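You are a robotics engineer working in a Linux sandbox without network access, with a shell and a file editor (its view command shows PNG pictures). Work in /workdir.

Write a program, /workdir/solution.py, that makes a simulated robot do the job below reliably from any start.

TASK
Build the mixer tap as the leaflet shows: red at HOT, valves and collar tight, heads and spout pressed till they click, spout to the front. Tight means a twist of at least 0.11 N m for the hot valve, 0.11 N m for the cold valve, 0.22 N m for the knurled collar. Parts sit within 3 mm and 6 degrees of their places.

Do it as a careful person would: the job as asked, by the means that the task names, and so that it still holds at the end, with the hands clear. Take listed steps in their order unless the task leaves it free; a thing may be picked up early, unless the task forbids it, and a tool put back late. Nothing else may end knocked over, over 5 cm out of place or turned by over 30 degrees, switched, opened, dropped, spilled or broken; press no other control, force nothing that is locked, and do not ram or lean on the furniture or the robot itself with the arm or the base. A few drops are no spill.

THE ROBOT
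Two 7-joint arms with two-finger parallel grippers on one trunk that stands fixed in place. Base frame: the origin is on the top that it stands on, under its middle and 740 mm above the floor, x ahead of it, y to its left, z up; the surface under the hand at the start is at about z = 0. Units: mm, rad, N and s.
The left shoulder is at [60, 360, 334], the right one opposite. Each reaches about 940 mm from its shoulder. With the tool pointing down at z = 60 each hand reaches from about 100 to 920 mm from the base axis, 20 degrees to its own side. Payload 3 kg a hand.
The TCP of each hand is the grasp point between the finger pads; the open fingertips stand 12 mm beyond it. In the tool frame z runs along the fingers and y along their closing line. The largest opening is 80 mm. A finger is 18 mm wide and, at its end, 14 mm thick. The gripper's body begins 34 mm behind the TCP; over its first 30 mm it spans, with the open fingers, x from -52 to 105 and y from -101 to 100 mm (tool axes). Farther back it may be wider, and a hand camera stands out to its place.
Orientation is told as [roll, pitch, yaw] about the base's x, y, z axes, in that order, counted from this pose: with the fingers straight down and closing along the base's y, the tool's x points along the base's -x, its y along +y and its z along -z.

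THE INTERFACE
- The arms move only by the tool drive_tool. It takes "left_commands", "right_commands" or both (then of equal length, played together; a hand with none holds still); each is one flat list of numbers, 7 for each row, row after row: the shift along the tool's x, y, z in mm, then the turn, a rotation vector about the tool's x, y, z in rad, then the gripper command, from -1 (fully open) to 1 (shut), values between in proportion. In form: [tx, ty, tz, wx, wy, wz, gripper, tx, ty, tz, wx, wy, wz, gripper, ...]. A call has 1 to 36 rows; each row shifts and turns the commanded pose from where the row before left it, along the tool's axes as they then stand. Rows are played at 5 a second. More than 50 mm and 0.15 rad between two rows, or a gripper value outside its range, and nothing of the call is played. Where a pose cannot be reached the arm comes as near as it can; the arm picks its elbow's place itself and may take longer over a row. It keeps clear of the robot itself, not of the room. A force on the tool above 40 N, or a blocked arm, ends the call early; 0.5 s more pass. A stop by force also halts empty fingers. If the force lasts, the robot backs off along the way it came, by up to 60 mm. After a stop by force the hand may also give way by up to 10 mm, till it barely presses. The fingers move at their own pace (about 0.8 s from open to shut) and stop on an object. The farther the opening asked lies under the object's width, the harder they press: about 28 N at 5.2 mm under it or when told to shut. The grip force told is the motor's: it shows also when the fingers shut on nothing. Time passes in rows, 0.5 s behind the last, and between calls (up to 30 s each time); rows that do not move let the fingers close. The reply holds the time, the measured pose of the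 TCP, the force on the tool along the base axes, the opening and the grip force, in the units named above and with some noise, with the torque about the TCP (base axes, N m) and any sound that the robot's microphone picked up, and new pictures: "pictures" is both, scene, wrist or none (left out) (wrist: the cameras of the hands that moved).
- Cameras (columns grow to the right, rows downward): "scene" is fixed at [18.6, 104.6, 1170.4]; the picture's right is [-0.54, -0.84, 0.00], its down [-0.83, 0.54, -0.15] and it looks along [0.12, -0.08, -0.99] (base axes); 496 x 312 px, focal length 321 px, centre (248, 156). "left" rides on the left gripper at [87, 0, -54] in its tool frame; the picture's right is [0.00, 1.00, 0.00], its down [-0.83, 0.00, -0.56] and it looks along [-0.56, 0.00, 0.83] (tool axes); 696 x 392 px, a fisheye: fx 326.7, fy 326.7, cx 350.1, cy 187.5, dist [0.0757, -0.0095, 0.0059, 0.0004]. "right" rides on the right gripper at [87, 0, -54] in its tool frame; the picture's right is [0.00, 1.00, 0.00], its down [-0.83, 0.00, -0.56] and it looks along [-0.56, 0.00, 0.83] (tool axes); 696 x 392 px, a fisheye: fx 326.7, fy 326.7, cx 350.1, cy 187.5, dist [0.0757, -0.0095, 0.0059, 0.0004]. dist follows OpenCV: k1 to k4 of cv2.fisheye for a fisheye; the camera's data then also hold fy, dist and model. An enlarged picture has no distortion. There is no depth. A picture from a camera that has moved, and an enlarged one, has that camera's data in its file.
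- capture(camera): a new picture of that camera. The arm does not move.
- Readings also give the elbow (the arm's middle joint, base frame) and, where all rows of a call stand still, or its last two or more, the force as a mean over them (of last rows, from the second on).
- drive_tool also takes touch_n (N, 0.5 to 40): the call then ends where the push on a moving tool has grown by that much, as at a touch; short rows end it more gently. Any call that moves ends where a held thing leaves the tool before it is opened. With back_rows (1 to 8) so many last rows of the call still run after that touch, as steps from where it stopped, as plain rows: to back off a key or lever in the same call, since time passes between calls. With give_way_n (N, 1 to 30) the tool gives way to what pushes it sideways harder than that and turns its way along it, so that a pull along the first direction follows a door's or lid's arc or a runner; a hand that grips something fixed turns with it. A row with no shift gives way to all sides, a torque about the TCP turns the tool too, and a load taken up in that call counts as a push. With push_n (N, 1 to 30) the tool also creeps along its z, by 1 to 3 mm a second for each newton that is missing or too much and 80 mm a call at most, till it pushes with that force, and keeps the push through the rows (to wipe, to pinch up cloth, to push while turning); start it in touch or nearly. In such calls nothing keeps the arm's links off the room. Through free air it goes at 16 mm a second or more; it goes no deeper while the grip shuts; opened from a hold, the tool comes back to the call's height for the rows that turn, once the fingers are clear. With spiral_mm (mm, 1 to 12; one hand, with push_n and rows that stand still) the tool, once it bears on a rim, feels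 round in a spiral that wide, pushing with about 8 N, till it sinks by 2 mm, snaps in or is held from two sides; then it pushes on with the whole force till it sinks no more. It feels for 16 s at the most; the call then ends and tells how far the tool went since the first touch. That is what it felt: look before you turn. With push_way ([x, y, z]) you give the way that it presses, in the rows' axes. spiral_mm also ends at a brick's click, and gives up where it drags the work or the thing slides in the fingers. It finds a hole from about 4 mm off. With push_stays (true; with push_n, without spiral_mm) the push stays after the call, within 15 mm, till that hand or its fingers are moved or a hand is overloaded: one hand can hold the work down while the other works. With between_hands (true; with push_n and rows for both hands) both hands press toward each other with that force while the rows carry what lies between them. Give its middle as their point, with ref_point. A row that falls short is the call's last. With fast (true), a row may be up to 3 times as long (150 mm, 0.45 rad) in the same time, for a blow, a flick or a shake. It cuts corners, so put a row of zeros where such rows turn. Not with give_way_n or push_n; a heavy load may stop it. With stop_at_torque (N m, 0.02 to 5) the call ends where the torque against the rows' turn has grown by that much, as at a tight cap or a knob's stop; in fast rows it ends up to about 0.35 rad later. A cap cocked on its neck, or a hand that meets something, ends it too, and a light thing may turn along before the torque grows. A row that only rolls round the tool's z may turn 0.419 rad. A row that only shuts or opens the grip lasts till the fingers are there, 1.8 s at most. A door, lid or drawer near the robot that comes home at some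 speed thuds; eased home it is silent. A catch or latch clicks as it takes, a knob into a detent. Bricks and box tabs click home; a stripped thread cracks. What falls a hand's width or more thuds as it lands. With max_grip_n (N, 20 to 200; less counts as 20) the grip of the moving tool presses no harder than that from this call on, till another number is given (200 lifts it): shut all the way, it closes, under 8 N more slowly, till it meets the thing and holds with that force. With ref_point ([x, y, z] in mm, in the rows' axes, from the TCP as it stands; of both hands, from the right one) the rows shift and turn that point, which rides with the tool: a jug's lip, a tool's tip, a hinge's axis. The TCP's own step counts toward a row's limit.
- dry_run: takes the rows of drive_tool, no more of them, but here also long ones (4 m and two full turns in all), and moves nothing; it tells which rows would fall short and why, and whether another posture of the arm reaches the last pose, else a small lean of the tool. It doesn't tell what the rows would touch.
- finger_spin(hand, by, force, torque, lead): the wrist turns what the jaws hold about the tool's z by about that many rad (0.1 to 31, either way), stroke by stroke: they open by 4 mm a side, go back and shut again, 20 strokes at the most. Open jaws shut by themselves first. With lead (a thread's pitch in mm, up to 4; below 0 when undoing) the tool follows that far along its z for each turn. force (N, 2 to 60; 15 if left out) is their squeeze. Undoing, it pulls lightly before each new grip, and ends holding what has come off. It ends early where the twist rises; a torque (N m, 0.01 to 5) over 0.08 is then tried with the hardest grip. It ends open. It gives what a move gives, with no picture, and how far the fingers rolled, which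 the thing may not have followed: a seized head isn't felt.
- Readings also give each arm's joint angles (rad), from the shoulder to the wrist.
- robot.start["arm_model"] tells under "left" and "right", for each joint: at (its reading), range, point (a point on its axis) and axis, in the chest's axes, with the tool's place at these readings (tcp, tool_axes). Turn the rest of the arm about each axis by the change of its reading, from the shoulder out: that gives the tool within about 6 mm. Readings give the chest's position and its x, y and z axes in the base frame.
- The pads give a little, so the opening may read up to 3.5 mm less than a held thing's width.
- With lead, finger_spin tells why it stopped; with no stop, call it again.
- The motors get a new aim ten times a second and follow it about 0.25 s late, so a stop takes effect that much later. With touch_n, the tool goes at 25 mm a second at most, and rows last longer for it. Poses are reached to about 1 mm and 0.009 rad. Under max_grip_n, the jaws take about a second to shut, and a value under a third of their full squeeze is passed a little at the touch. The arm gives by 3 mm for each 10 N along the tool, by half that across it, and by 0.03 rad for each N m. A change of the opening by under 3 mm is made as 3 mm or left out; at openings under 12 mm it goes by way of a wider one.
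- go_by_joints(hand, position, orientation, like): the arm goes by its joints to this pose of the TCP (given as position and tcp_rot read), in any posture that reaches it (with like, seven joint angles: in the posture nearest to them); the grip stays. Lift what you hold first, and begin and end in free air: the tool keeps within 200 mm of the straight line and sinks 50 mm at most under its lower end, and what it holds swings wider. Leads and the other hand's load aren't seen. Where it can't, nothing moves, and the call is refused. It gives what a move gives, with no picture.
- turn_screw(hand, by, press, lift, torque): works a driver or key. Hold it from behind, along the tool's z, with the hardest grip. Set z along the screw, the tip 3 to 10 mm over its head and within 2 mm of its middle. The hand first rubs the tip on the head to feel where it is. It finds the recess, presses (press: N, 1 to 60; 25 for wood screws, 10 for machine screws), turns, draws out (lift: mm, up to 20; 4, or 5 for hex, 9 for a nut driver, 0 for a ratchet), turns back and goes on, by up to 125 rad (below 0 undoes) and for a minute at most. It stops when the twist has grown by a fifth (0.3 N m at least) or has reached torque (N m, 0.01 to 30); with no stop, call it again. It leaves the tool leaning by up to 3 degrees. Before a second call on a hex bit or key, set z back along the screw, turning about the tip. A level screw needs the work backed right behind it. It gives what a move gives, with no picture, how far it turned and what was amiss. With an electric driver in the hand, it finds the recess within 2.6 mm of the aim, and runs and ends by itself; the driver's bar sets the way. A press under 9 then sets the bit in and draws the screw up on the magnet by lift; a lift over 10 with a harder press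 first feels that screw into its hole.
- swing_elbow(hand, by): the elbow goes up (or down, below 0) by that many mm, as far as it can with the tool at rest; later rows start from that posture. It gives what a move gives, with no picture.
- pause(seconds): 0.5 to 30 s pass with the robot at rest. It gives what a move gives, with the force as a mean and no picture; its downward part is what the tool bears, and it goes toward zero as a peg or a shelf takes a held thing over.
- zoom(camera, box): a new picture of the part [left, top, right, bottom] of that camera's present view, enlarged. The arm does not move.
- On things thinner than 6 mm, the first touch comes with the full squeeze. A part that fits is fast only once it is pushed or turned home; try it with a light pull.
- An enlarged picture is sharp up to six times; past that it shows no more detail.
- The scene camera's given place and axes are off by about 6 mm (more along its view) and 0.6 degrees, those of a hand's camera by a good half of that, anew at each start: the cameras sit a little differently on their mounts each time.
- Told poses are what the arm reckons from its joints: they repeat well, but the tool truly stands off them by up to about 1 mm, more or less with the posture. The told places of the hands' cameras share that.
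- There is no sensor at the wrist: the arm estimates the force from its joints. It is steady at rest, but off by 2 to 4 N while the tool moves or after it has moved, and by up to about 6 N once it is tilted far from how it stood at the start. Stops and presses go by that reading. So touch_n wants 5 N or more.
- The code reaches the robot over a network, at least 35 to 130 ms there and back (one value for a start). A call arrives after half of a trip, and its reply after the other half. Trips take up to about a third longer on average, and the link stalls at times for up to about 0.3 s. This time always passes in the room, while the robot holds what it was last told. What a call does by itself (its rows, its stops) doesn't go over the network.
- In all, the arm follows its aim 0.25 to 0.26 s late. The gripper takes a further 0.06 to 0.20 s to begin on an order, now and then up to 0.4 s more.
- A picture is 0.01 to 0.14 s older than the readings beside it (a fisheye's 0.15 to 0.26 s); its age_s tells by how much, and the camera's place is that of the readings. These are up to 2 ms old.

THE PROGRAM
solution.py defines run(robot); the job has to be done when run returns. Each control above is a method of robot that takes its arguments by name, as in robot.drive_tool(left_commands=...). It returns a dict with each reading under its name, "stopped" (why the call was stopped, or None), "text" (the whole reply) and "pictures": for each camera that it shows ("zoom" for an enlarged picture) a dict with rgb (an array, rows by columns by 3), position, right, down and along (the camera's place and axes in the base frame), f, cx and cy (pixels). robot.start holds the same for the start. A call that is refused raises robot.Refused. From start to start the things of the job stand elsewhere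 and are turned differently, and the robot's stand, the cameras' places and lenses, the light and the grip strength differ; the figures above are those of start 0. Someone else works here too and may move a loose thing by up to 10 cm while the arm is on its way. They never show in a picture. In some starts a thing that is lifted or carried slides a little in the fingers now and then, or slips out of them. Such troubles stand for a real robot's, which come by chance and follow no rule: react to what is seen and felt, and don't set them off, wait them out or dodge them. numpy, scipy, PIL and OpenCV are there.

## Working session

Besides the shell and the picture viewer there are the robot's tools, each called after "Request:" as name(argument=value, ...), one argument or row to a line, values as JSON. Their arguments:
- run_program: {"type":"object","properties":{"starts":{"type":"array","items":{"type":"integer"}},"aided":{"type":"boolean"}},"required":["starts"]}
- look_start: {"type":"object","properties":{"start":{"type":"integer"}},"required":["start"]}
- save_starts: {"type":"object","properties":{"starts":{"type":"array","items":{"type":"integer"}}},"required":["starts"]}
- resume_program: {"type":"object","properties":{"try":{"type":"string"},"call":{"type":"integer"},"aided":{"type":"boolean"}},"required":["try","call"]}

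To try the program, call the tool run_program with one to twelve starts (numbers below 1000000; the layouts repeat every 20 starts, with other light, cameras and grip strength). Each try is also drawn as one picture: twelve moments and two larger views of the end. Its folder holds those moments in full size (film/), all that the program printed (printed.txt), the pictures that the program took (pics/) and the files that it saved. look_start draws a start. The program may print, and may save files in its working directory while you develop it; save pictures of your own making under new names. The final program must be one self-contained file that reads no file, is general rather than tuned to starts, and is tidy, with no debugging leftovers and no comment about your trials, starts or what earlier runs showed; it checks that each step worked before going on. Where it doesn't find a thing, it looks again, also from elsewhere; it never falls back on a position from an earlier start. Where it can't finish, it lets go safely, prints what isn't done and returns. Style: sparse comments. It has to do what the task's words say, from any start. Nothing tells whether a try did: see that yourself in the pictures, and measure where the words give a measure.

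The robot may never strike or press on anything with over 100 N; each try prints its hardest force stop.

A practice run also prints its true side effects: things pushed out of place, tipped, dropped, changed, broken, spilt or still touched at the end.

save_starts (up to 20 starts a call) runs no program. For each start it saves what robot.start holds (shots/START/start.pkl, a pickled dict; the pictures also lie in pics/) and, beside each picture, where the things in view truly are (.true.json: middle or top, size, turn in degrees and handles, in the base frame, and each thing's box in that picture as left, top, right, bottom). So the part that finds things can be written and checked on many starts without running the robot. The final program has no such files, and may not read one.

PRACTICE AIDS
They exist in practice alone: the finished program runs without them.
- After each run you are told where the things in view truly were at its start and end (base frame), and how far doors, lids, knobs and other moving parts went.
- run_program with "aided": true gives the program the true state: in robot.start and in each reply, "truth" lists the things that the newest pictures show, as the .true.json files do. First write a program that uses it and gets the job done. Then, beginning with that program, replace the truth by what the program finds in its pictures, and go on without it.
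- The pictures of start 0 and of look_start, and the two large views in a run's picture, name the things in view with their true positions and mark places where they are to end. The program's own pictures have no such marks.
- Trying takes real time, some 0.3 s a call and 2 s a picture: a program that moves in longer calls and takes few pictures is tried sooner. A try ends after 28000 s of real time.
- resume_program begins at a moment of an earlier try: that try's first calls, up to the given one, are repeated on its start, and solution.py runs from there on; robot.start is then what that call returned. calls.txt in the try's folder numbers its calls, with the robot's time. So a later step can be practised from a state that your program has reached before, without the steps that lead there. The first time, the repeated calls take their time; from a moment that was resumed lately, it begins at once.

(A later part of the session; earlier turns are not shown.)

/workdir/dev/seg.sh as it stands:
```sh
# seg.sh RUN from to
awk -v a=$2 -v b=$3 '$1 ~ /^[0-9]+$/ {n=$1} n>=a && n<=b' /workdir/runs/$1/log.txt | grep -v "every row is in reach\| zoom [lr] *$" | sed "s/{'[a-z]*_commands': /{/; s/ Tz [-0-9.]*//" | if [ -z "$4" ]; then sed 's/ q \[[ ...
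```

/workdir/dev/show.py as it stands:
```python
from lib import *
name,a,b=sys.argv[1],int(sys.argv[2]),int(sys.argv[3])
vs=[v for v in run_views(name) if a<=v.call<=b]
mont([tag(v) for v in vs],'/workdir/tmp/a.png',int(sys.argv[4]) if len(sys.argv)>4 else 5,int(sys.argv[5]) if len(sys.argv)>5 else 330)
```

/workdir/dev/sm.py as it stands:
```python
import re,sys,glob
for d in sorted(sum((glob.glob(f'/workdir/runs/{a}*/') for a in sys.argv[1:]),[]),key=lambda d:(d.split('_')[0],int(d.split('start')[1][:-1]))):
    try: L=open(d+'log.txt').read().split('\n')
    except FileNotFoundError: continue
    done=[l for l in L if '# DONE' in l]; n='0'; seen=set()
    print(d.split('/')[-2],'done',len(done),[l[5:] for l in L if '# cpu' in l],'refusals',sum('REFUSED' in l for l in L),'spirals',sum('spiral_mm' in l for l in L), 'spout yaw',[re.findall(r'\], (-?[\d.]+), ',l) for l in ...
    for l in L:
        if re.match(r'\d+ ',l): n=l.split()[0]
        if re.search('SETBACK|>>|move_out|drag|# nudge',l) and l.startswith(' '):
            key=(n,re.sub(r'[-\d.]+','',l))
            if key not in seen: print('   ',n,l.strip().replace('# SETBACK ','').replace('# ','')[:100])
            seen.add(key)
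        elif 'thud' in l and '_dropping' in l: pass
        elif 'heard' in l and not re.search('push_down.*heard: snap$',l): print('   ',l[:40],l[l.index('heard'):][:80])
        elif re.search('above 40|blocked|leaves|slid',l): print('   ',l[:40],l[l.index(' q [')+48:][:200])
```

Request:
run_program(
  starts=[48,58,26,27,29,30,31,32],
  aided=true,
)

```text
start 48: the program ran to its end; ended at 1446 s after 888 calls; force stops 0; side effects: none; picture: runs/044_start48/film.png
truly, at the start (base frame, mm): valve shroud middle [206.0, 161.0, 22.0], turned 167.0 degrees; spout bush middle [415.0, -68.0, 13.0], turned -124.0 degrees; hot valve middle [315.0, 118.0, 33.0], turned -90.0 degrees; hot tap head middle [358.0, -571.0, 16.0], turned -51.0 degrees; cold valve middle [306.0, -29.0, 11.0], turned 95.0 degrees; cold tap head middle [267.0, -551.0, 16.0], turned -105.0 degrees; knurled collar middle [185.0, -334.0, 10.0], turned -56.0 degrees; swan neck spout middle [317.0, -450.0, 115.0], turned -90.0 degrees; leaflet middle [609.0, -101.0, 133.0], turned -78.0 degrees
truly, at the end (base frame, mm): valve shroud middle [275.0, -110.0, 104.0], turned -28.0 degrees; valve shroud middle [276.0, -290.0, 104.0], turned -141.0 degrees; spout bush middle [275.0, -200.0, 102.0], turned -154.0 degrees; hot valve middle [275.0, -110.0, 113.0], turned -99.0 degrees; hot tap head middle [275.0, -110.0, 143.0], turned 69.0 degrees; cold valve middle [275.0, -290.0, 113.0], turned 27.0 degrees; cold tap head middle [275.0, -290.0, 143.0], turned -45.0 degrees; knurled collar middle [275.0, -200.0, 109.0], turned 82.0 degrees; swan neck spout middle [216.0, -200.0, 195.0], turned -90.0 degrees

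start 58: the program ran to its end; ended at 1247 s after 802 calls; force stops 0; side effects: none; picture: runs/044_start58/film.png
truly, at the start (base frame, mm): valve shroud middle [200.0, -1.0, 22.0], turned -100.0 degrees; valve shroud middle [69.0, 141.0, 22.0], turned -74.0 degrees; spout bush middle [378.0, 151.0, 13.0], turned 1.0 degrees; hot valve middle [232.0, 161.0, 11.0], turned -95.0 degrees; hot tap head middle [326.0, -527.0, 16.0], turned -71.0 degrees; cold valve middle [315.0, 63.0, 33.0], turned -90.0 degrees; cold tap head middle [249.0, -539.0, 16.0], turned -105.0 degrees; knurled collar middle [200.0, -450.0, 10.0], turned -61.0 degrees; swan neck spout middle [317.0, -450.0, 115.0], turned -90.0 degrees; leaflet middle [570.0, -207.0, 133.0], turned -104.0 degrees
truly, at the end (base frame, mm): valve shroud middle [274.0, -111.0, 104.0], turned -121.0 degrees; valve shroud middle [275.0, -290.0, 104.0], turned -11.0 degrees; spout bush middle [275.0, -200.0, 102.0], turned -16.0 degrees; hot valve middle [275.0, -110.0, 113.0], turned 2.0 degrees; hot tap head middle [275.0, -110.0, 143.0], turned 34.0 degrees; cold valve middle [275.0, -290.0, 113.0], turned 165.0 degrees; cold tap head middle [275.0, -290.0, 143.0], turned -30.0 degrees; knurled collar middle [275.0, -200.0, 109.0], turned 86.0 degrees; swan neck spout middle [216.0, -200.0, 195.0], turned -89.0 degrees

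start 26: the program ran to its end; ended at 1229 s after 733 calls; force stops 0; side effects: none; picture: runs/044_start26/film.png
truly, at the start (base frame, mm): valve shroud middle [375.0, 291.0, 22.0], turned -36.0 degrees; valve shroud middle [210.0, 319.0, 22.0], turned 98.0 degrees; spout bush middle [211.0, 563.0, 13.0], turned 146.0 degrees; hot valve middle [315.0, 418.0, 33.0], turned -90.0 degrees; hot tap head middle [326.0, -248.0, 16.0], turned -87.0 degrees; cold valve middle [315.0, 363.0, 33.0], turned -90.0 degrees; cold tap head middle [206.0, -273.0, 16.0], turned -114.0 degrees; knurled collar middle [105.0, -38.0, 10.0], turned -125.0 degrees; swan neck spout middle [317.0, -150.0, 115.0], turned -90.0 degrees; leaflet middle [566.0, 40.0, 133.0], turned -76.0 degrees; thread tape reel middle [740.0, -410.0, 8.0], turned -90.0 degrees
truly, at the end (base frame, mm): valve shroud middle [274.0, 190.0, 104.0], turned -51.0 degrees; valve shroud middle [275.0, 11.0, 104.0], turned 7.0 degrees; spout bush middle [275.0, 100.0, 102.0], turned -81.0 degrees; hot valve middle [275.0, 190.0, 113.0], turned -103.0 degrees; hot tap head middle [275.0, 190.0, 143.0], turned -102.0 degrees; cold valve middle [275.0, 10.0, 113.0], turned -111.0 degrees; cold tap head middle [275.0, 10.0, 143.0], turned -114.0 degrees; knurled collar middle [275.0, 100.0, 109.0], turned 170.0 degrees; swan neck spout middle [216.0, 99.0, 195.0], turned -89.0 degrees

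start 27: the program ran to its end; ended at 1244 s after 765 calls; force stops 0; side effects: none; picture: runs/044_start27/film.png
truly, at the start (base frame, mm): valve shroud middle [371.0, 166.0, 22.0], turned 5.0 degrees; valve shroud middle [149.0, 253.0, 22.0], turned -2.0 degrees; spout bush middle [110.0, 122.0, 13.0], turned -8.0 degrees; hot valve middle [315.0, 418.0, 33.0], turned -90.0 degrees; hot tap head middle [431.0, -225.0, 16.0], turned -89.0 degrees; cold valve middle [315.0, 363.0, 33.0], turned -90.0 degrees; cold tap head middle [134.0, -128.0, 16.0], turned -127.0 degrees; knurled collar middle [161.0, 11.0, 10.0], turned -90.0 degrees; swan neck spout middle [317.0, -150.0, 115.0], turned -90.0 degrees; leaflet middle [543.0, 196.0, 133.0], turned -86.0 degrees
truly, at the end (base frame, mm): valve shroud middle [275.0, 190.0, 104.0], turned -10.0 degrees; valve shroud middle [275.0, 11.0, 104.0], turned -104.0 degrees; spout bush middle [275.0, 100.0, 103.0], turned -50.0 degrees; hot valve middle [275.0, 190.0, 113.0], turned -102.0 degrees; hot tap head middle [275.0, 190.0, 143.0], turned -104.0 degrees; cold valve middle [275.0, 10.0, 113.0], turned -112.0 degrees; cold tap head middle [275.0, 10.0, 143.0], turned -84.0 degrees; knurled collar middle [275.0, 100.0, 109.0], turned 4.0 degrees; swan neck spout middle [216.0, 100.0, 195.0], turned -90.0 degrees

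start 29: the program ran to its end; ended at 1257 s after 768 calls; force stops 0; side effects: none; picture: runs/044_start29/film.png
truly, at the start (base frame, mm): valve shroud middle [420.0, 509.0, 22.0], turned 150.0 degrees; valve shroud middle [188.0, 248.0, 22.0], turned 68.0 degrees; spout bush middle [230.0, 472.0, 13.0], turned -71.0 degrees; hot valve middle [432.0, 603.0, 11.0], turned 81.0 degrees; hot tap head middle [454.0, -111.0, 16.0], turned 149.0 degrees; cold valve middle [315.0, 463.0, 33.0], turned -90.0 degrees; cold tap head middle [182.0, -153.0, 16.0], turned -88.0 degrees; knurled collar middle [114.0, 73.0, 10.0], turned -117.0 degrees; swan neck spout middle [317.0, -50.0, 115.0], turned -90.0 degrees; leaflet middle [559.0, 233.0, 133.0], turned -91.0 degrees; thread tape reel middle [740.0, -310.0, 8.0], turned -90.0 degrees
truly, at the end (base frame, mm): valve shroud middle [276.0, 109.0, 104.0], turned 91.0 degrees; valve shroud middle [276.0, 290.0, 104.0], turned 141.0 degrees; spout bush middle [275.0, 200.0, 102.0], turned -160.0 degrees; hot valve middle [275.0, 290.0, 113.0], turned -75.0 degrees; hot tap head middle [275.0, 290.0, 143.0], turned 179.0 degrees; cold valve middle [275.0, 110.0, 113.0], turned -158.0 degrees; cold tap head middle [275.0, 110.0, 143.0], turned -133.0 degrees; knurled collar middle [275.0, 200.0, 109.0], turned 29.0 degrees; swan neck spout middle [216.0, 200.0, 195.0], turned -90.0 degrees

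start 30: the program ran to its end; ended at 1339 s after 829 calls; force stops 0; side effects: none; picture: runs/044_start30/film.png
truly, at the start (base frame, mm): valve shroud middle [220.0, 111.0, 22.0], turned 141.0 degrees; valve shroud middle [135.0, 174.0, 22.0], turned 104.0 degrees; spout bush middle [190.0, 245.0, 13.0], turned 91.0 degrees; hot valve middle [315.0, 218.0, 33.0], turned -90.0 degrees; hot tap head middle [395.0, -475.0, 16.0], turned -170.0 degrees; cold valve middle [300.0, 100.0, 11.0], turned 53.0 degrees; cold tap head middle [279.0, -442.0, 16.0], turned -69.0 degrees; knurled collar middle [85.0, -204.0, 10.0], turned -58.0 degrees; swan neck spout middle [317.0, -350.0, 115.0], turned -90.0 degrees; leaflet middle [565.0, -156.0, 133.0], turned -76.0 degrees
truly, at the end (base frame, mm): valve shroud middle [275.0, -10.0, 104.0], turned 124.0 degrees; valve shroud middle [276.0, -191.0, 104.0], turned -151.0 degrees; spout bush middle [275.0, -100.0, 102.0], turned 176.0 degrees; hot valve middle [275.0, -10.0, 113.0], turned -144.0 degrees; hot tap head middle [275.0, -10.0, 143.0], turned 160.0 degrees; cold valve middle [275.0, -190.0, 113.0], turned -12.0 degrees; cold tap head middle [275.0, -190.0, 143.0], turned 36.0 degrees; knurled collar middle [275.0, -100.0, 109.0], turned 53.0 degrees; swan neck spout middle [216.0, -100.0, 195.0], turned -90.0 degrees

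start 31: the program ran to its end; ended at 1370 s after 846 calls; force stops 0; side effects: none; picture: runs/044_start31/film.png
truly, at the start (base frame, mm): valve shroud middle [392.0, 424.0, 22.0], turned -35.0 degrees; valve shroud middle [188.0, 137.0, 22.0], turned 74.0 degrees; spout bush middle [375.0, 196.0, 13.0], turned -87.0 degrees; hot valve middle [311.0, 382.0, 11.0], turned -110.0 degrees; hot tap head middle [310.0, -334.0, 16.0], turned -98.0 degrees; cold valve middle [315.0, 263.0, 33.0], turned -90.0 degrees; cold tap head middle [222.0, -330.0, 16.0], turned -120.0 degrees; knurled collar middle [174.0, -141.0, 10.0], turned -93.0 degrees; swan neck spout middle [317.0, -250.0, 115.0], turned -90.0 degrees; leaflet middle [589.0, 77.0, 133.0], turned -105.0 degrees
truly, at the end (base frame, mm): valve shroud middle [275.0, -90.0, 104.0], turned 160.0 degrees; valve shroud middle [275.0, 90.0, 104.0], turned -46.0 degrees; spout bush middle [275.0, 0.0, 102.0], turned -139.0 degrees; hot valve middle [275.0, 90.0, 113.0], turned 37.0 degrees; hot tap head middle [275.0, 90.0, 143.0], turned -112.0 degrees; cold valve middle [275.0, -90.0, 113.0], turned 135.0 degrees; cold tap head middle [275.0, -90.0, 143.0], turned 90.0 degrees; knurled collar middle [275.0, 0.0, 109.0], turned -57.0 degrees; swan neck spout middle [216.0, 0.0, 195.0], turned -90.0 degrees

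start 32: the program ran to its end; ended at 1236 s after 729 calls; force stops 0; side effects: none; picture: runs/044_start32/film.png
truly, at the start (base frame, mm): valve shroud middle [430.0, 220.0, 22.0], turned -117.0 degrees; valve shroud middle [364.0, 133.0, 22.0], turned 157.0 degrees; spout bush middle [104.0, 209.0, 13.0], turned -149.0 degrees; hot valve middle [315.0, 418.0, 33.0], turned -90.0 degrees; hot tap head middle [324.0, -260.0, 16.0], turned -81.0 degrees; cold valve middle [315.0, 363.0, 33.0], turned -90.0 degrees; cold tap head middle [188.0, -241.0, 16.0], turned -117.0 degrees; knurled collar middle [101.0, -9.0, 10.0], turned -122.0 degrees; swan neck spout middle [317.0, -150.0, 115.0], turned -90.0 degrees; leaflet middle [614.0, 35.0, 133.0], turned -102.0 degrees
truly, at the end (base frame, mm): valve shroud middle [275.0, 10.0, 104.0], turned -132.0 degrees; valve shroud middle [276.0, 190.0, 104.0], turned 142.0 degrees; spout bush middle [275.0, 100.0, 103.0], turned 141.0 degrees; hot valve middle [275.0, 190.0, 113.0], turned -105.0 degrees; hot tap head middle [275.0, 190.0, 143.0], turned -92.0 degrees; cold valve middle [275.0, 10.0, 113.0], turned -114.0 degrees; cold tap head middle [275.0, 10.0, 143.0], turned 154.0 degrees; knurled collar middle [275.0, 100.0, 109.0], turned -131.0 degrees; swan neck spout middle [216.0, 99.0, 195.0], turned -90.0 degrees
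```

```bash
cd /workdir && python dev/sm.py 044 | cut -c1-200; grep -n "# seen" runs/044_start48/log.txt | cut -c1-160; ls runs/044_start48; head -c 600 runs/044_start48/calls.txt; grep -c . runs/044_start48/printed.txt
```

```text
044_start26 done 9 ['cpu 109.49'] refusals 1 spirals 2 spout yaw [['-89.0']]
    428 no free way for the right arm
044_start27 done 9 ['cpu 80.06'] refusals 1 spirals 3 spout yaw [['-90.0']]
    374 move_out cold shroud -2.16
    438 the hot head is not where it was
    499 jump<travel<take_up go_by l  792.4 [ heard: thud stopped (left hand): the held thing left the tool; the commanded pos
    499 the cold head slipped out of the fingers
044_start29 done 9 ['cpu 68.41'] refusals 0 spirals 0 spout yaw [['-90.0']]
    399 move_out hot shroud -2.8
044_start30 done 9 ['cpu 73.62'] refusals 0 spirals 2 spout yaw [['-90.0']]
    257 move_out cold valve -1.35
    433 the fingers missed the hot shroud
    652 jump<travel<take_up go_by l  996.9 [ heard: thud stopped (left hand): the held thing left the tool; the commanded pos
    652 the collar slipped out of the fingers
044_start31 done 9 ['cpu 88.86'] refusals 1 spirals 1 spout yaw [['-90.0']]
    290 move_out hot valve -1.18
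    560 move_out cold head -1.41
044_start32 done 9 ['cpu 96.06'] refusals 0 spirals 2 spout yaw [['-90.0']]
    410 the hot head is not where it was
    531 move_out collar -1.98
044_start48 done 9 ['cpu 137.27'] refusals 0 spirals 0 spout yaw [['-90.0']]
    249 move_out cold valve -3.39
    255 no room at the cold valve
    255 move_out cold valve -2.99
    698 move_out collar -2.11
044_start58 done 9 ['cpu 76.61'] refusals 2 spirals 4 spout yaw [['-89.0']]
    440 the cold shroud is not where it was
    595 move_out collar -1.69
637:   # seen [ 182. -310.   15.] 1.0 [ 179.75 -301.18    0.  ] [0. 0. 1.] []
689:   # seen [ 154. -228.   15.] 1.0 [ 151.98 -226.69    0.  ] [0. 0. 1.] []
calls.txt
film
film.png
log.txt
pics
printed.txt
solution.py
state_125.pkl
state_249.pkl
state_255.pkl
state_423.pkl
state_451.pkl
state_483.pkl
state_518.pkl
state_558.pkl
state_600.pkl
state_854.pkl
views
views.pkl
1 0.9 s drive_tool
2 1.0 s zoom
3 1.1 s zoom
4 2.1 s drive_tool
5 2.1 s zoom
6 2.2 s zoom
7 4.0 s go_by_joints
8 6.1 s go_by_joints
9 7.6 s go_by_joints
10 8.6 s drive_tool
11 9.6 s pause
12 9.7 s capture
13 11.1 s pause
14 11.1 s zoom
15 12.4 s pause
16 12.4 s zoom
17 13.7 s pause
18 13.8 s zoom
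19 15.1 s pause
20 15.1 s zoom
21 16.3 s pause
22 16.3 s zoom
23 17.4 s pause
24 17.5 s zoom
25 18.6 s pause
26 18.7 s zoom
27 19.8 s pause
28 19.8 s zoom
29 21.0 s pause
30 21.0 s zoom
31 22.1 s pause
32 22.2 s zoom
33 23.3 s pause
34 23.3 s zoom
35 24.4 s pause
36 24.5 s zoom
37 25.6 s pause
38 25.60
```

Request:
run_program(
  starts=[33,34,36,37,40,41,42,44,45,46,47,49],
  aided=true,
)

```text
start 33: the program ran to its end; ended at 1143 s after 729 calls; force stops 0; side effects: none; picture: runs/045_start33/film.png
truly, at the start (base frame, mm): valve shroud middle [245.0, 552.0, 22.0], turned -76.0 degrees; valve shroud middle [87.0, 543.0, 22.0], turned 107.0 degrees; spout bush middle [363.0, 349.0, 13.0], turned 179.0 degrees; hot valve middle [315.0, 518.0, 33.0], turned -90.0 degrees; hot tap head middle [299.0, -127.0, 16.0], turned -62.0 degrees; cold valve middle [307.0, 397.0, 11.0], turned 156.0 degrees; cold tap head middle [143.0, -13.0, 16.0], turned 12.0 degrees; knurled collar middle [172.0, 59.0, 10.0], turned -106.0 degrees; swan neck spout middle [317.0, -50.0, 115.0], turned -90.0 degrees; leaflet middle [573.0, 358.0, 133.0], turned -93.0 degrees
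truly, at the end (base frame, mm): valve shroud middle [274.0, 290.0, 104.0], turned -136.0 degrees; valve shroud middle [274.0, 111.0, 104.0], turned -14.0 degrees; spout bush middle [275.0, 200.0, 102.0], turned 149.0 degrees; hot valve middle [275.0, 290.0, 113.0], turned -104.0 degrees; hot tap head middle [275.0, 290.0, 143.0], turned -1.0 degrees; cold valve middle [275.0, 110.0, 113.0], turned -106.0 degrees; cold tap head middle [275.0, 110.0, 143.0], turned -33.0 degrees; knurled collar middle [275.0, 200.0, 109.0], turned -141.0 degrees; swan neck spout middle [216.0, 200.0, 195.0], turned -90.0 degrees

start 34: the program ran to its end; ended at 1260 s after 776 calls; force stops 0; side effects: none; picture: runs/045_start34/film.png
truly, at the start (base frame, mm): valve shroud middle [401.0, 421.0, 22.0], turned 81.0 degrees; valve shroud middle [197.0, 425.0, 22.0], turned -98.0 degrees; spout bush middle [236.0, 545.0, 13.0], turned -168.0 degrees; hot valve middle [315.0, 518.0, 33.0], turned -90.0 degrees; hot tap head middle [304.0, -143.0, 16.0], turned -105.0 degrees; cold valve middle [395.0, 359.0, 11.0], turned -113.0 degrees; knurled collar middle [187.0, 96.0, 10.0], turned -81.0 degrees; swan neck spout middle [317.0, -50.0, 115.0], turned -90.0 degrees; leaflet middle [546.0, 373.0, 133.0], turned -91.0 degrees
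truly, at the end (base frame, mm): valve shroud middle [276.0, 110.0, 104.0], turned 66.0 degrees; valve shroud middle [275.0, 290.0, 104.0], turned -151.0 degrees; spout bush middle [275.0, 200.0, 103.0], turned -20.0 degrees; hot valve middle [275.0, 290.0, 113.0], turned -104.0 degrees; hot tap head middle [275.0, 290.0, 143.0], turned -76.0 degrees; cold valve middle [275.0, 110.0, 113.0], turned -105.0 degrees; cold tap head middle [275.0, 110.0, 143.0], turned -117.0 degrees; knurled collar middle [275.0, 200.0, 109.0], turned 54.0 degrees; swan neck spout middle [216.0, 200.0, 195.0], turned -90.0 degrees

start 36: the program ran to its end; ended at 1359 s after 850 calls; force stops 0; side effects: none; picture: runs/045_start36/film.png
truly, at the start (base frame, mm): valve shroud middle [80.0, 134.0, 22.0], turned -34.0 degrees; valve shroud middle [464.0, 243.0, 22.0], turned 94.0 degrees; spout bush middle [370.0, 232.0, 13.0], turned -101.0 degrees; hot valve middle [413.0, 551.0, 11.0], turned 21.0 degrees; hot tap head middle [358.0, -241.0, 16.0], turned -118.0 degrees; cold valve middle [315.0, 363.0, 33.0], turned -90.0 degrees; cold tap head middle [105.0, -190.0, 16.0], turned -130.0 degrees; knurled collar middle [114.0, -97.0, 10.0], turned -105.0 degrees; swan neck spout middle [317.0, -150.0, 115.0], turned -90.0 degrees; leaflet middle [605.0, 54.0, 133.0], turned -91.0 degrees; thread tape reel middle [740.0, -410.0, 8.0], turned -90.0 degrees
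truly, at the end (base frame, mm): valve shroud middle [275.0, 189.0, 104.0], turned -49.0 degrees; valve shroud middle [275.0, 10.0, 104.0], turned 83.0 degrees; spout bush middle [275.0, 100.0, 103.0], turned -145.0 degrees; hot tap head middle [275.0, 190.0, 143.0], turned -136.0 degrees; cold tap head middle [275.0, 10.0, 143.0], turned -160.0 degrees; knurled collar middle [275.0, 100.0, 109.0], turned 32.0 degrees; swan neck spout middle [359.0, -314.0, 13.0], turned 62.0 degrees
Stopped: the spout cannot be taken upright. Not fitted: spout.

start 37: the program ran to its end; ended at 1171 s after 739 calls; force stops 0; side effects: none; picture: runs/045_start37/film.png
truly, at the start (base frame, mm): valve shroud middle [321.0, -5.0, 22.0], turned -171.0 degrees; valve shroud middle [320.0, 128.0, 22.0], turned 175.0 degrees; spout bush middle [8.0, 195.0, 13.0], turned 42.0 degrees; hot valve middle [265.0, 368.0, 33.0], turned -90.0 degrees; hot tap head middle [267.0, -295.0, 16.0], turned -71.0 degrees; cold valve middle [265.0, 313.0, 33.0], turned -90.0 degrees; cold tap head middle [92.0, -167.0, 16.0], turned -67.0 degrees; knurled collar middle [163.0, -175.0, 10.0], turned -90.0 degrees; swan neck spout middle [267.0, -200.0, 115.0], turned -90.0 degrees; leaflet middle [534.0, -19.0, 133.0], turned -79.0 degrees; thread tape reel middle [690.0, -460.0, 8.0], turned -90.0 degrees
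truly, at the end (base frame, mm): valve shroud middle [224.0, -40.0, 104.0], turned 173.0 degrees; valve shroud middle [224.0, 140.0, 104.0], turned 166.0 degrees; spout bush middle [225.0, 50.0, 103.0], turned 29.0 degrees; hot valve middle [225.0, 140.0, 113.0], turned -135.0 degrees; hot tap head middle [225.0, 140.0, 143.0], turned -101.0 degrees; cold valve middle [225.0, -40.0, 113.0], turned -165.0 degrees; cold tap head middle [225.0, -40.0, 143.0], turned -82.0 degrees; knurled collar middle [225.0, 50.0, 109.0], turned 22.0 degrees; swan neck spout middle [166.0, 50.0, 195.0], turned -90.0 degrees

start 40: the program ran to its end; ended at 1350 s after 831 calls; force stops 0; side effects: none; picture: runs/045_start40/film.png
truly, at the start (base frame, mm): valve shroud middle [186.0, 77.0, 22.0], turned -69.0 degrees; valve shroud middle [210.0, 495.0, 22.0], turned -96.0 degrees; spout bush middle [124.0, 192.0, 13.0], turned 69.0 degrees; hot valve middle [384.0, 489.0, 11.0], turned -19.0 degrees; hot tap head middle [366.0, -278.0, 16.0], turned 123.0 degrees; cold valve middle [315.0, 363.0, 33.0], turned -90.0 degrees; cold tap head middle [250.0, -230.0, 16.0], turned 176.0 degrees; knurled collar middle [193.0, 6.0, 10.0], turned -77.0 degrees; swan neck spout middle [317.0, -150.0, 115.0], turned -90.0 degrees; leaflet middle [578.0, 74.0, 133.0], turned -93.0 degrees; thread tape reel middle [740.0, -410.0, 8.0], turned -90.0 degrees
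truly, at the end (base frame, mm): valve shroud middle [275.0, 190.0, 104.0], turned 137.0 degrees; valve shroud middle [274.0, 10.0, 104.0], turned 171.0 degrees; spout bush middle [275.0, 100.0, 103.0], turned 53.0 degrees; hot valve middle [275.0, 190.0, 113.0], turned -104.0 degrees; hot tap head middle [275.0, 190.0, 143.0], turned -72.0 degrees; cold valve middle [275.0, 10.0, 113.0], turned -113.0 degrees; cold tap head middle [275.0, 10.0, 143.0], turned 146.0 degrees; knurled collar middle [275.0, 100.0, 109.0], turned -54.0 degrees; swan neck spout middle [216.0, 100.0, 195.0], turned -90.0 degrees

start 41: the program ran to its end; ended at 1137 s after 727 calls; force stops 0; side effects: none; picture: runs/045_start41/film.png
truly, at the start (base frame, mm): valve shroud middle [223.0, 540.0, 22.0], turned -171.0 degrees; valve shroud middle [175.0, 674.0, 22.0], turned 5.0 degrees; spout bush middle [394.0, 243.0, 13.0], turned -30.0 degrees; hot valve middle [299.0, 621.0, 11.0], turned 109.0 degrees; hot tap head middle [369.0, -164.0, 16.0], turned -91.0 degrees; cold valve middle [315.0, 463.0, 33.0], turned -90.0 degrees; cold tap head middle [143.0, -167.0, 16.0], turned 18.0 degrees; knurled collar middle [95.0, 51.0, 10.0], turned -73.0 degrees; swan neck spout middle [317.0, -50.0, 115.0], turned -90.0 degrees; leaflet middle [588.0, 275.0, 133.0], turned -93.0 degrees
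truly, at the end (base frame, mm): valve shroud middle [275.0, 110.0, 104.0], turned -20.0 degrees; valve shroud middle [275.0, 289.0, 104.0], turned -100.0 degrees; spout bush middle [275.0, 200.0, 103.0], turned -58.0 degrees; hot valve middle [275.0, 290.0, 113.0], turned -90.0 degrees; hot tap head middle [275.0, 290.0, 143.0], turned -31.0 degrees; cold valve middle [275.0, 110.0, 113.0], turned -169.0 degrees; cold tap head middle [275.0, 110.0, 143.0], turned -117.0 degrees; knurled collar middle [275.0, 200.0, 109.0], turned -14.0 degrees; swan neck spout middle [216.0, 200.0, 195.0], turned -90.0 degrees

start 42: the program ran to its end; ended at 1650 s after 993 calls; force stops 0; side effects: none; picture: runs/045_start42/film.png
truly, at the start (base frame, mm): valve shroud middle [112.0, 108.0, 22.0], turned 117.0 degrees; valve shroud middle [384.0, 203.0, 22.0], turned -145.0 degrees; spout bush middle [148.0, 224.0, 13.0], turned -162.0 degrees; hot valve middle [442.0, 341.0, 11.0], turned 73.0 degrees; hot tap head middle [400.0, -371.0, 16.0], turned -119.0 degrees; cold valve middle [315.0, 263.0, 33.0], turned -90.0 degrees; cold tap head middle [289.0, -351.0, 16.0], turned -76.0 degrees; knurled collar middle [131.0, -226.0, 10.0], turned -77.0 degrees; swan neck spout middle [317.0, -250.0, 115.0], turned -90.0 degrees; leaflet middle [594.0, 8.0, 133.0], turned -71.0 degrees
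truly, at the end (base frame, mm): valve shroud middle [275.0, -90.0, 104.0], turned -4.0 degrees; valve shroud middle [275.0, 90.0, 104.0], turned -115.0 degrees; spout bush middle [275.0, 0.0, 102.0], turned -114.0 degrees; hot valve middle [275.0, 90.0, 113.0], turned -133.0 degrees; hot tap head middle [275.0, 90.0, 143.0], turned -148.0 degrees; cold valve middle [275.0, -90.0, 113.0], turned 136.0 degrees; cold tap head middle [275.0, -90.0, 143.0], turned 76.0 degrees; knurled collar middle [275.0, 0.0, 109.0], turned -130.0 degrees; swan neck spout middle [216.0, 0.0, 195.0], turned -90.0 degrees

start 44: the program ran to its end; ended at 1123 s after 683 calls; force stops 0; side effects: none; picture: runs/045_start44/film.png
truly, at the start (base frame, mm): valve shroud middle [95.0, 95.0, 22.0], turned 105.0 degrees; valve shroud middle [366.0, 206.0, 22.0], turned -32.0 degrees; spout bush middle [92.0, 179.0, 13.0], turned -63.0 degrees; hot valve middle [333.0, 481.0, 11.0], turned 149.0 degrees; hot tap head middle [296.0, -206.0, 16.0], turned -81.0 degrees; cold valve middle [315.0, 363.0, 33.0], turned -90.0 degrees; cold tap head middle [121.0, -114.0, 16.0], turned 153.0 degrees; knurled collar middle [137.0, -42.0, 10.0], turned -76.0 degrees; swan neck spout middle [317.0, -150.0, 115.0], turned -90.0 degrees; leaflet middle [608.0, 133.0, 133.0], turned -91.0 degrees; thread tape reel middle [740.0, -410.0, 8.0], turned -90.0 degrees
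truly, at the end (base frame, mm): valve shroud middle [274.0, 11.0, 104.0], turned 87.0 degrees; valve shroud middle [274.0, 191.0, 104.0], turned -51.0 degrees; spout bush middle [275.0, 100.0, 103.0], turned -84.0 degrees; hot valve middle [275.0, 190.0, 113.0], turned -139.0 degrees; hot tap head middle [275.0, 190.0, 143.0], turned -96.0 degrees; cold valve middle [275.0, 10.0, 113.0], turned -114.0 degrees; cold tap head middle [275.0, 10.0, 143.0], turned 138.0 degrees; knurled collar middle [275.0, 100.0, 109.0], turned -156.0 degrees; swan neck spout middle [216.0, 99.0, 195.0], turned -89.0 degrees

start 45: the program ran to its end; ended at 1230 s after 737 calls; force stops 0; side effects: none; picture: runs/045_start45/film.png
truly, at the start (base frame, mm): valve shroud middle [68.0, 150.0, 22.0], turned -160.0 degrees; valve shroud middle [412.0, 377.0, 22.0], turned -7.0 degrees; spout bush middle [490.0, 432.0, 13.0], turned -74.0 degrees; hot valve middle [254.0, 569.0, 11.0], turned -175.0 degrees; hot tap head middle [381.0, -260.0, 16.0], turned -114.0 degrees; cold valve middle [315.0, 363.0, 33.0], turned -90.0 degrees; cold tap head middle [268.0, -223.0, 16.0], turned -55.0 degrees; knurled collar middle [125.0, -97.0, 10.0], turned -106.0 degrees; swan neck spout middle [317.0, -150.0, 115.0], turned -90.0 degrees; leaflet middle [544.0, 96.0, 133.0], turned -85.0 degrees; thread tape reel middle [740.0, -410.0, 8.0], turned -90.0 degrees
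truly, at the end (base frame, mm): valve shroud middle [275.0, 10.0, 104.0], turned -176.0 degrees; valve shroud middle [274.0, 190.0, 104.0], turned 33.0 degrees; spout bush middle [275.0, 100.0, 103.0], turned -121.0 degrees; hot valve middle [275.0, 190.0, 113.0], turned -102.0 degrees; hot tap head middle [275.0, 190.0, 143.0], turned -129.0 degrees; cold valve middle [275.0, 10.0, 113.0], turned -114.0 degrees; cold tap head middle [275.0, 10.0, 143.0], turned -77.0 degrees; knurled collar middle [275.0, 100.0, 109.0], turned 10.0 degrees; swan neck spout middle [216.0, 100.0, 195.0], turned -90.0 degrees

start 46: the program ran to its end; ended at 1198 s after 741 calls; force stops 0; side effects: none; picture: runs/045_start46/film.png
truly, at the start (base frame, mm): valve shroud middle [375.0, 291.0, 22.0], turned -36.0 degrees; valve shroud middle [210.0, 319.0, 22.0], turned 98.0 degrees; spout bush middle [211.0, 563.0, 13.0], turned 146.0 degrees; hot valve middle [315.0, 418.0, 33.0], turned -90.0 degrees; hot tap head middle [326.0, -248.0, 16.0], turned -87.0 degrees; cold valve middle [315.0, 363.0, 33.0], turned -90.0 degrees; cold tap head middle [206.0, -273.0, 16.0], turned -114.0 degrees; knurled collar middle [105.0, -38.0, 10.0], turned -125.0 degrees; swan neck spout middle [317.0, -150.0, 115.0], turned -90.0 degrees; leaflet middle [566.0, 40.0, 133.0], turned -76.0 degrees
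truly, at the end (base frame, mm): valve shroud middle [274.0, 190.0, 104.0], turned -52.0 degrees; valve shroud middle [274.0, 10.0, 104.0], turned 4.0 degrees; spout bush middle [275.0, 101.0, 103.0], turned -58.0 degrees; hot valve middle [275.0, 190.0, 113.0], turned -102.0 degrees; hot tap head middle [275.0, 190.0, 143.0], turned -103.0 degrees; cold valve middle [275.0, 10.0, 113.0], turned -114.0 degrees; cold tap head middle [275.0, 10.0, 143.0], turned -98.0 degrees; knurled collar middle [275.0, 100.0, 109.0], turned 169.0 degrees; swan neck spout middle [216.0, 100.0, 195.0], turned -90.0 degrees

start 47: the program ran to its end; ended at 1195 s after 725 calls; force stops 0; side effects: none; picture: runs/045_start47/film.png
truly, at the start (base frame, mm): valve shroud middle [370.0, 166.0, 22.0], turned 5.0 degrees; valve shroud middle [149.0, 253.0, 22.0], turned -2.0 degrees; spout bush middle [110.0, 122.0, 13.0], turned -8.0 degrees; hot tap head middle [431.0, -225.0, 16.0], turned -89.0 degrees; cold tap head middle [134.0, -128.0, 16.0], turned -127.0 degrees; knurled collar middle [161.0, 11.0, 10.0], turned -90.0 degrees; swan neck spout middle [317.0, -150.0, 115.0], turned -90.0 degrees; leaflet middle [543.0, 197.0, 133.0], turned -86.0 degrees; thread tape reel middle [740.0, -410.0, 8.0], turned -90.0 degrees
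truly, at the end (base frame, mm): valve shroud middle [275.0, 190.0, 104.0], turned -10.0 degrees; valve shroud middle [275.0, 10.0, 104.0], turned 20.0 degrees; spout bush middle [275.0, 101.0, 103.0], turned -52.0 degrees; hot valve middle [275.0, 190.0, 113.0], turned -105.0 degrees; hot tap head middle [275.0, 190.0, 143.0], turned -103.0 degrees; cold valve middle [275.0, 10.0, 113.0], turned -112.0 degrees; cold tap head middle [275.0, 10.0, 143.0], turned -142.0 degrees; knurled collar middle [275.0, 100.0, 109.0], turned 13.0 degrees; swan neck spout middle [216.0, 100.0, 195.0], turned -90.0 degrees

start 49: the program ran to its end; ended at 1366 s after 854 calls; force stops 0; side effects: none; picture: runs/045_start49/film.png
truly, at the start (base frame, mm): valve shroud middle [420.0, 509.0, 22.0], turned 150.0 degrees; valve shroud middle [188.0, 248.0, 22.0], turned 68.0 degrees; spout bush middle [230.0, 472.0, 13.0], turned -71.0 degrees; hot valve middle [432.0, 603.0, 11.0], turned 81.0 degrees; hot tap head middle [454.0, -111.0, 16.0], turned 149.0 degrees; cold valve middle [315.0, 463.0, 33.0], turned -90.0 degrees; cold tap head middle [182.0, -153.0, 16.0], turned -88.0 degrees; knurled collar middle [114.0, 73.0, 10.0], turned -117.0 degrees; swan neck spout middle [317.0, -50.0, 115.0], turned -90.0 degrees; leaflet middle [559.0, 233.0, 133.0], turned -91.0 degrees
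truly, at the end (base frame, mm): valve shroud middle [274.0, 289.0, 104.0], turned 64.0 degrees; valve shroud middle [276.0, 111.0, 104.0], turned -130.0 degrees; spout bush middle [276.0, 200.0, 102.0], turned -160.0 degrees; hot tap head middle [275.0, 290.0, 143.0], turned -166.0 degrees; cold tap head middle [275.0, 110.0, 143.0], turned -132.0 degrees; knurled collar middle [275.0, 200.0, 109.0], turned 30.0 degrees; swan neck spout middle [216.0, 199.0, 195.0], turned -89.0 degrees
```

```bash
cd /workdir && python dev/sm.py 045 | cut -c1-150; df -h /workdir | tail -1
```

```text
045_start33 done 9 ['cpu 73.26'] refusals 3 spirals 3 spout yaw [['-90.0']]
045_start34 done 9 ['cpu 85.84'] refusals 0 spirals 1 spout yaw [['-90.0']]
    224 move_out cold valve -0.82
    395 move_out hot shroud -1.28
045_start36 done 8 ['cpu 347.36'] refusals 0 spirals 2 spout yaw []
    489 no free way for the right arm
    507 the hot head slipped out of the fingers
    804 the right hand met something
    811 the right hand met something
    817 the spout slipped out of the fingers
    840 jump<travel<take_up go_by l  1318.2  heard: thud
    848 move_out spout -0.17
    848 the spout cannot be taken upright
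    848 >> Stopped: the spout cannot be taken upright. Not fitted: spout.
045_start37 done 9 ['cpu 79.71'] refusals 1 spirals 1 spout yaw [['-90.0']]
045_start40 done 9 ['cpu 116.73'] refusals 0 spirals 1 spout yaw [['-90.0']]
    609 move_out collar -2.62
    644 move_out collar -0.14
    652 the collar has moved
045_start41 done 9 ['cpu 71.15'] refusals 0 spirals 1 spout yaw [['-90.0']]
045_start42 done 9 ['cpu 184.72'] refusals 0 spirals 5 spout yaw [['-90.0']]
    270 move_out hot valve -0.15
    543 the fingers missed the cold head
    569 no room behind the cold head
    596 no room behind the cold head
    621 no room behind the cold head
    650 no room behind the cold head
    663 move_out cold head -2.72
    766 the bush did not go home
045_start44 done 9 ['cpu 85.82'] refusals 0 spirals 4 spout yaw [['-89.0']]
045_start45 done 9 ['cpu 92.37'] refusals 0 spirals 0 spout yaw [['-90.0']]
045_start46 done 9 ['cpu 110.06'] refusals 1 spirals 2 spout yaw [['-90.0']]
    432 no free way for the right arm
045_start47 done 9 ['cpu 75.3'] refusals 0 spirals 1 spout yaw [['-90.0']]
    376 move_out cold shroud -2.18
045_start49 done 9 ['cpu 88.73'] refusals 0 spirals 0 spout yaw [['-89.0']]
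    273 the hot valve slipped out of the fingers
    281 move_out hot valve -0.29
    484 move_out cold shroud -2.73
    673 the collar slipped out of the fingers
/dev/vda        252G  9.1G   73G  12% /
```

```bash
cd /workdir && W=200 sh dev/seg.sh 045_start36 795 849 | grep -v "zoom\|captu" | uniq | head -70; python dev/show.py 045_start36 798 848 6 280
```

```text
795 line<withdraw<take drive r  1245.1 [425.3, -55.2, 209.1] [-0.057, 0.703, 1.007] F [0.2, -3.2, -0.9] w 22.1
   # hold 0.37 [-3.08 21.27 12.4 ] [-17.08   3.35   9.69] TRUE off [-49.9 -52.3  33.8] tilt 4 vs 3
798 jump<travel<take_up go_by r  1252.8 [450.0, -12.8, 237.2] [-0.124, 0.532, 0.876] F [-1.7, -2.0, -3.0] w 22.1
799 jump<travel<take_up go_by r  1254.2 [273.9, 100.2, 313.1] [-0.003, 0.698, 1.042] F [0.9, 0.6, -3.7] w 22.1
   # hold 0.01 [ 1.92 -1.29  1.6 ] [ 0.73  0.75 -0.8 ] TRUE off [-50.7 -52.8  34. ] tilt 4 vs 0
802 line<reach<descend drive r  1260.8 [274.7, 99.8, 313.4] [0.007, 0.702, 1.047] F [-1.0, -0.1, -4.3] w 22.1
804 line<descend<lower drive r {9, 'touch_n': 10} 1262.8 [274.9, 100.1, 291.3] [-0.004, 0.698, 1.04] F [-2.1, -2.2, -2.7] w 22.1 stopped in row 7 (right hand): the force on the tool changed by as much
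   # SETBACK the right hand met something
805 line<withdraw<back_off drive r  1263.9 [274.5, 100.1, 312.9] [-0.004, 0.7, 1.04] F [-1.1, -3.6, -4.6] w 22.1
806 jump<travel<take_up go_by r  1264.7 [274.5, 100.0, 313.2] [-0.003, 0.698, 1.04] F [-0.7, -3.2, -5.2] w 22.1
   # hold 0.01 [1.19 0.02 0.52] [ 0.55  0.29 -0.8 ] TRUE off [-50.  -52.1  33.7] tilt 4 vs 0
809 line<reach<descend drive r  1271.6 [275.8, 99.8, 313.6] [0.007, 0.702, 1.047] F [-0.7, -1.7, -5.5] w 22.1
811 line<descend<lower drive r {9, 'touch_n': 10} 1273.5 [274.7, 99.6, 291.1] [-0.004, 0.7, 1.042] F [-2.0, -2.7, -3.9] w 22.1 stopped in row 7 (right hand): the force on the tool changed by as much a
   # SETBACK the right hand met something
812 line<withdraw<back_off drive r  1274.7 [274.5, 100.8, 312.9] [-0.004, 0.7, 1.04] F [-0.5, -1.9, -3.7] w 22.1
813 jump<travel<put_back go_by r  1276.8 [310.5, 74.6, 306.0] [-0.007, 0.679, 1.024] F [-1.6, -0.1, -4.5] w 22.1
814 jump<travel<put_back go_by r  1278.0 [424.9, -56.2, 203.1] [-0.047, 0.679, 1.012] F [-3.3, -7.1, 18.3] w 21.6
   # hold 0.39 [-2.17 11.34 15.2 ] [-15.33   3.95  11.56] TRUE off [-51.1 -41.8  29.3] tilt 4 vs 2
817 line<reach<descend drive r  1284.7 [423.4, -55.1, 187.1] [-0.043, 0.686, 1.03] F [-1.8, -2.5, -0.8] w 0.0 stopped in row 1 (right hand): the held thing left the tool; the commanded pose is now the
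   # SETBACK the spout slipped out of the fingers
819 set_opening<back_off drive r  1287.4 [423.3, -55.4, 187.0] [-0.045, 0.684, 1.028] F [-0.4, -2.0, -3.0] w 13.9
820 jump<travel<take_up go_by r  1289.2 [329.4, -110.3, 429.0] [0.002, 0.597, 0.003] F [1.6, -1.4, -6.4] w 13.9
821 set_opening<look_down<find_spout_again drive r  1290.7 [329.7, -110.2, 429.1] [-0.003, 0.598, 0.0] F [1.0, -0.6, -4.4] w 79.7
824 jump<travel<take_up go_by r  1294.4 [391.4, -360.3, 738.1] [-0.103, -0.096, 0.805] F [-0.9, 0.5, -4.1] w 79.7
825 jump<travel<take_up go_by l  1297.0 [330.3, 109.7, 429.2] [0.007, 0.601, 0.002] F [1.7, -1.1, 0.8] w 58.8
826 set_opening<look_down<find_spout_again drive l  1298.1 [330.1, 109.7, 429.3] [0.005, 0.6, 0.002] F [1.5, -1.1, 0.6] w 79.7
829 jump<travel<take_up go_by l  1301.8 [391.4, 360.1, 738.8] [0.101, -0.1, -0.808] F [0.9, -1.0, 0.3] w 79.7
830 jump<travel<take_up go_by r  1303.9 [329.8, -330.3, 429.2] [-0.005, 0.6, -0.002] F [-1.2, -1.6, -2.5] w 79.7
831 set_opening<look_down<find_spout_again drive r  1304.8 [330.0, -330.3, 429.5] [-0.003, 0.6, 0.0] F [-1.2, -1.5, -2.8] w 79.7
   # fallen 0.85 [285.16 201.   146.27] [-1.    0.08  0.06]
834 jump<travel<take_up go_by r  1310.5 [299.3, -90.2, 239.6] [-0.003, 0.6, 0.002] F [0.9, -2.0, -1.2] w 79.7
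835 set_opening<look_down<find_spout_again drive r  1311.4 [299.5, -90.6, 239.4] [-0.002, 0.598, 0.0] F [1.3, -1.4, -2.9] w 79.7
838 jump<travel<take_up go_by r  1314.3 [431.9, -165.4, 494.5] [0.175, 0.194, 0.447] F [-0.5, 0.3, -2.5] w 79.7
839 jump<travel<take_up go_by r  1316.1 [391.9, -360.7, 738.1] [-0.106, -0.099, 0.808] F [0.2, 0.8, -4.1] w 79.7
840 jump<travel<take_up go_by l  1318.2 [428.9, 124.8, 515.6] [-0.206, 0.164, -0.506] F [1.2, -0.7, 0.2] w 79.7 heard: thud
841 jump<travel<take_up go_by l  1319.8 [299.9, 38.8, 240.3] [-0.002, 0.602, 0.0] F [2.5, -2.6, -1.6] w 79.7
842 set_opening<look_down<find_spout_again drive l  1320.8 [300.0, 38.8, 240.4] [-0.003, 0.602, -0.002] F [2.5, -2.5, -1.6] w 79.7
845 jump<travel<take_up go_by l  1323.7 [300.0, 168.9, 240.2] [-0.003, 0.6, 0.002] F [1.7, -2.8, -1.3] w 79.7
846 set_opening<look_down<find_spout_again drive l  1324.6 [300.0, 168.8, 240.2] [-0.002, 0.6, 0.002] F [1.8, -2.6, -1.5] w 79.7
   # closer 0.33 [281.39 204.64 147.6 ] [-0.99  0.13  0.03]
   # ===== spout None
   # move_out spout -0.17
   # ===== spout None
   # move_out spout -0.24
   # ===== spout None
   # move_out spout -0.44
   # ===== spout None
   # move_out spout -0.49
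   # ===== spout None
   # move_out spout -0.5
   # ===== spout None
   # move_out spout -0.71
   # ===== spout None
   # move_out spout -0.68
   # SETBACK the spout cannot be taken upright
   # ===== spout None
   # move_out spout -0.67
   # ===== spout None
   # move_out spout -0.75
   # ===== spout None
   # move_out spout -0.79
   # ===== spout None
   # move_out spout -0.86
   # ===== spout None
   # move_out spout -0.55
   # ===== spout None
   # move_out spout -0.92
   # ===== spout None
   # move_out spout -1.15
   # SETBACK the spout cannot be taken upright
```

View /workdir/tmp/a.png

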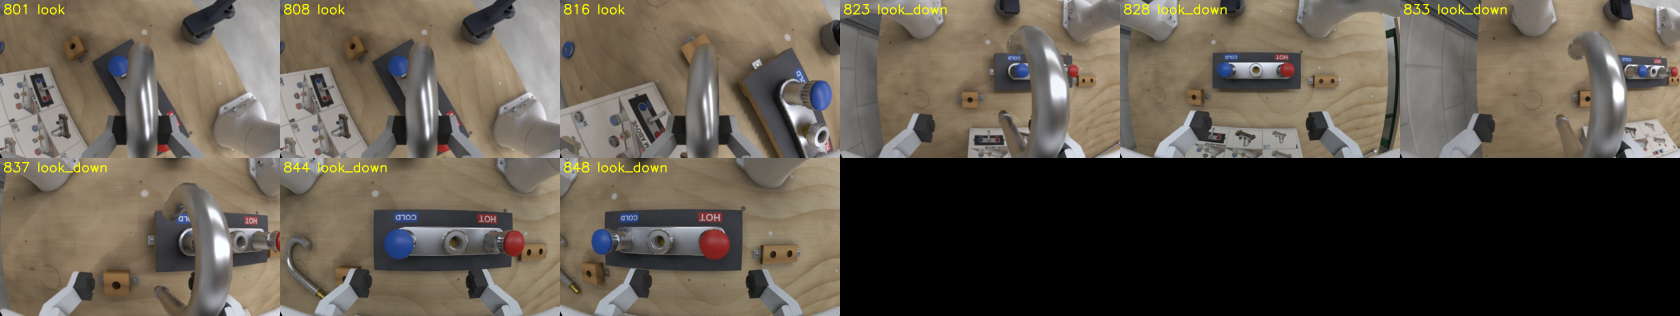

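```bash
cd /workdir && W=330 sh dev/seg.sh 045_start36 780 795 | grep -v "zoom\|captu" | uniq | head -30; python dev/show.py 045_start36 780 802 3 550; grep -h "ease_out" runs/04[2-5]_*/log.txt | grep -c "give_way"; grep -h "ease_out" runs/04[2-5]_*/log.txt | grep "give_way" | grep -c stopped
```

```text
   # DONE collar [274.84  99.93  99.1 ] ([275.0, 100.0, 109.0], 32.0, 0, [99.0, 119.0])
781 set_opening<back_off drive r  1221.0 [275.0, 99.8, 184.6] [0.003, 0.002, 1.827] F [-0.1, 0.3, -0.5] w 13.9
   # ===== spout -0.12
782 set_opening<come_over<take drive r  1222.4 [275.0, 99.8, 184.6] [0.003, 0.002, 1.827] F [-0.1, 0.4, -0.3] w 43.9
783 jump<travel<take_up go_by r  1223.8 [310.6, 73.7, 191.0] [0.073, 0.14, 1.674] F [-1.3, -0.4, -1.0] w 43.9
784 jump<travel<take_up go_by r  1225.4 [423.7, -55.5, 195.0] [-0.044, 0.682, 1.014] F [-0.9, 0.7, -1.9] w 43.9
   # look spout 0.88 [ 381.3  -151.16    3.  ] [ 1.8  -1.16  0.  ] [-1.   -0.01 -0.04] [-0.04  0.01  1.  ]
787 line<reach<descend drive r  1227.2 [424.8, -55.5, 195.5] [-0.054, 0.679, 1.028] F [-0.7, -0.6, -1.6] w 43.9
789 line<descend<take drive r {24, 'touch_n': 10} 1232.6 [375.9, -149.6, 149.0] [-0.043, 0.683, 1.035] F [0.2, -0.7, 0.0] w 43.9
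790 settle<descend<take drive r  1233.4 [375.1, -150.1, 149.3] [-0.043, 0.683, 1.035] F [-1.4, -1.0, -0.9] w 43.9
791 set_opening<take<fetch drive r  1234.7 [375.2, -150.2, 149.1] [-0.044, 0.683, 1.026] F [-1.0, -0.9, -0.5] w 22.1
792 line<ease_out<lift drive r  1235.5 [376.4, -150.6, 149.0] [-0.033, 0.686, 1.035] F [-3.9, -1.5, -1.2] w 22.1
793 line<ease_out<lift drive r {21, 'touch_n': 18, 'give_way_n': 2} 1240.2 [376.0, -149.1, 189.3] [-0.058, 0.696, 1.009] F [-2.2, -2.3, -5.0] w 22.1
794 line<reach<lift drive r {5, 'touch_n': 20} 1241.7 [376.0, -148.9, 208.8] [-0.056, 0.705, 1.011] F [-0.1, -2.1, -5.7] w 22.1
795 line<withdraw<take drive r  1245.1 [425.3, -55.2, 209.1] [-0.057, 0.703, 1.007] F [0.2, -3.2, -0.9] w 22.1
52
0
```

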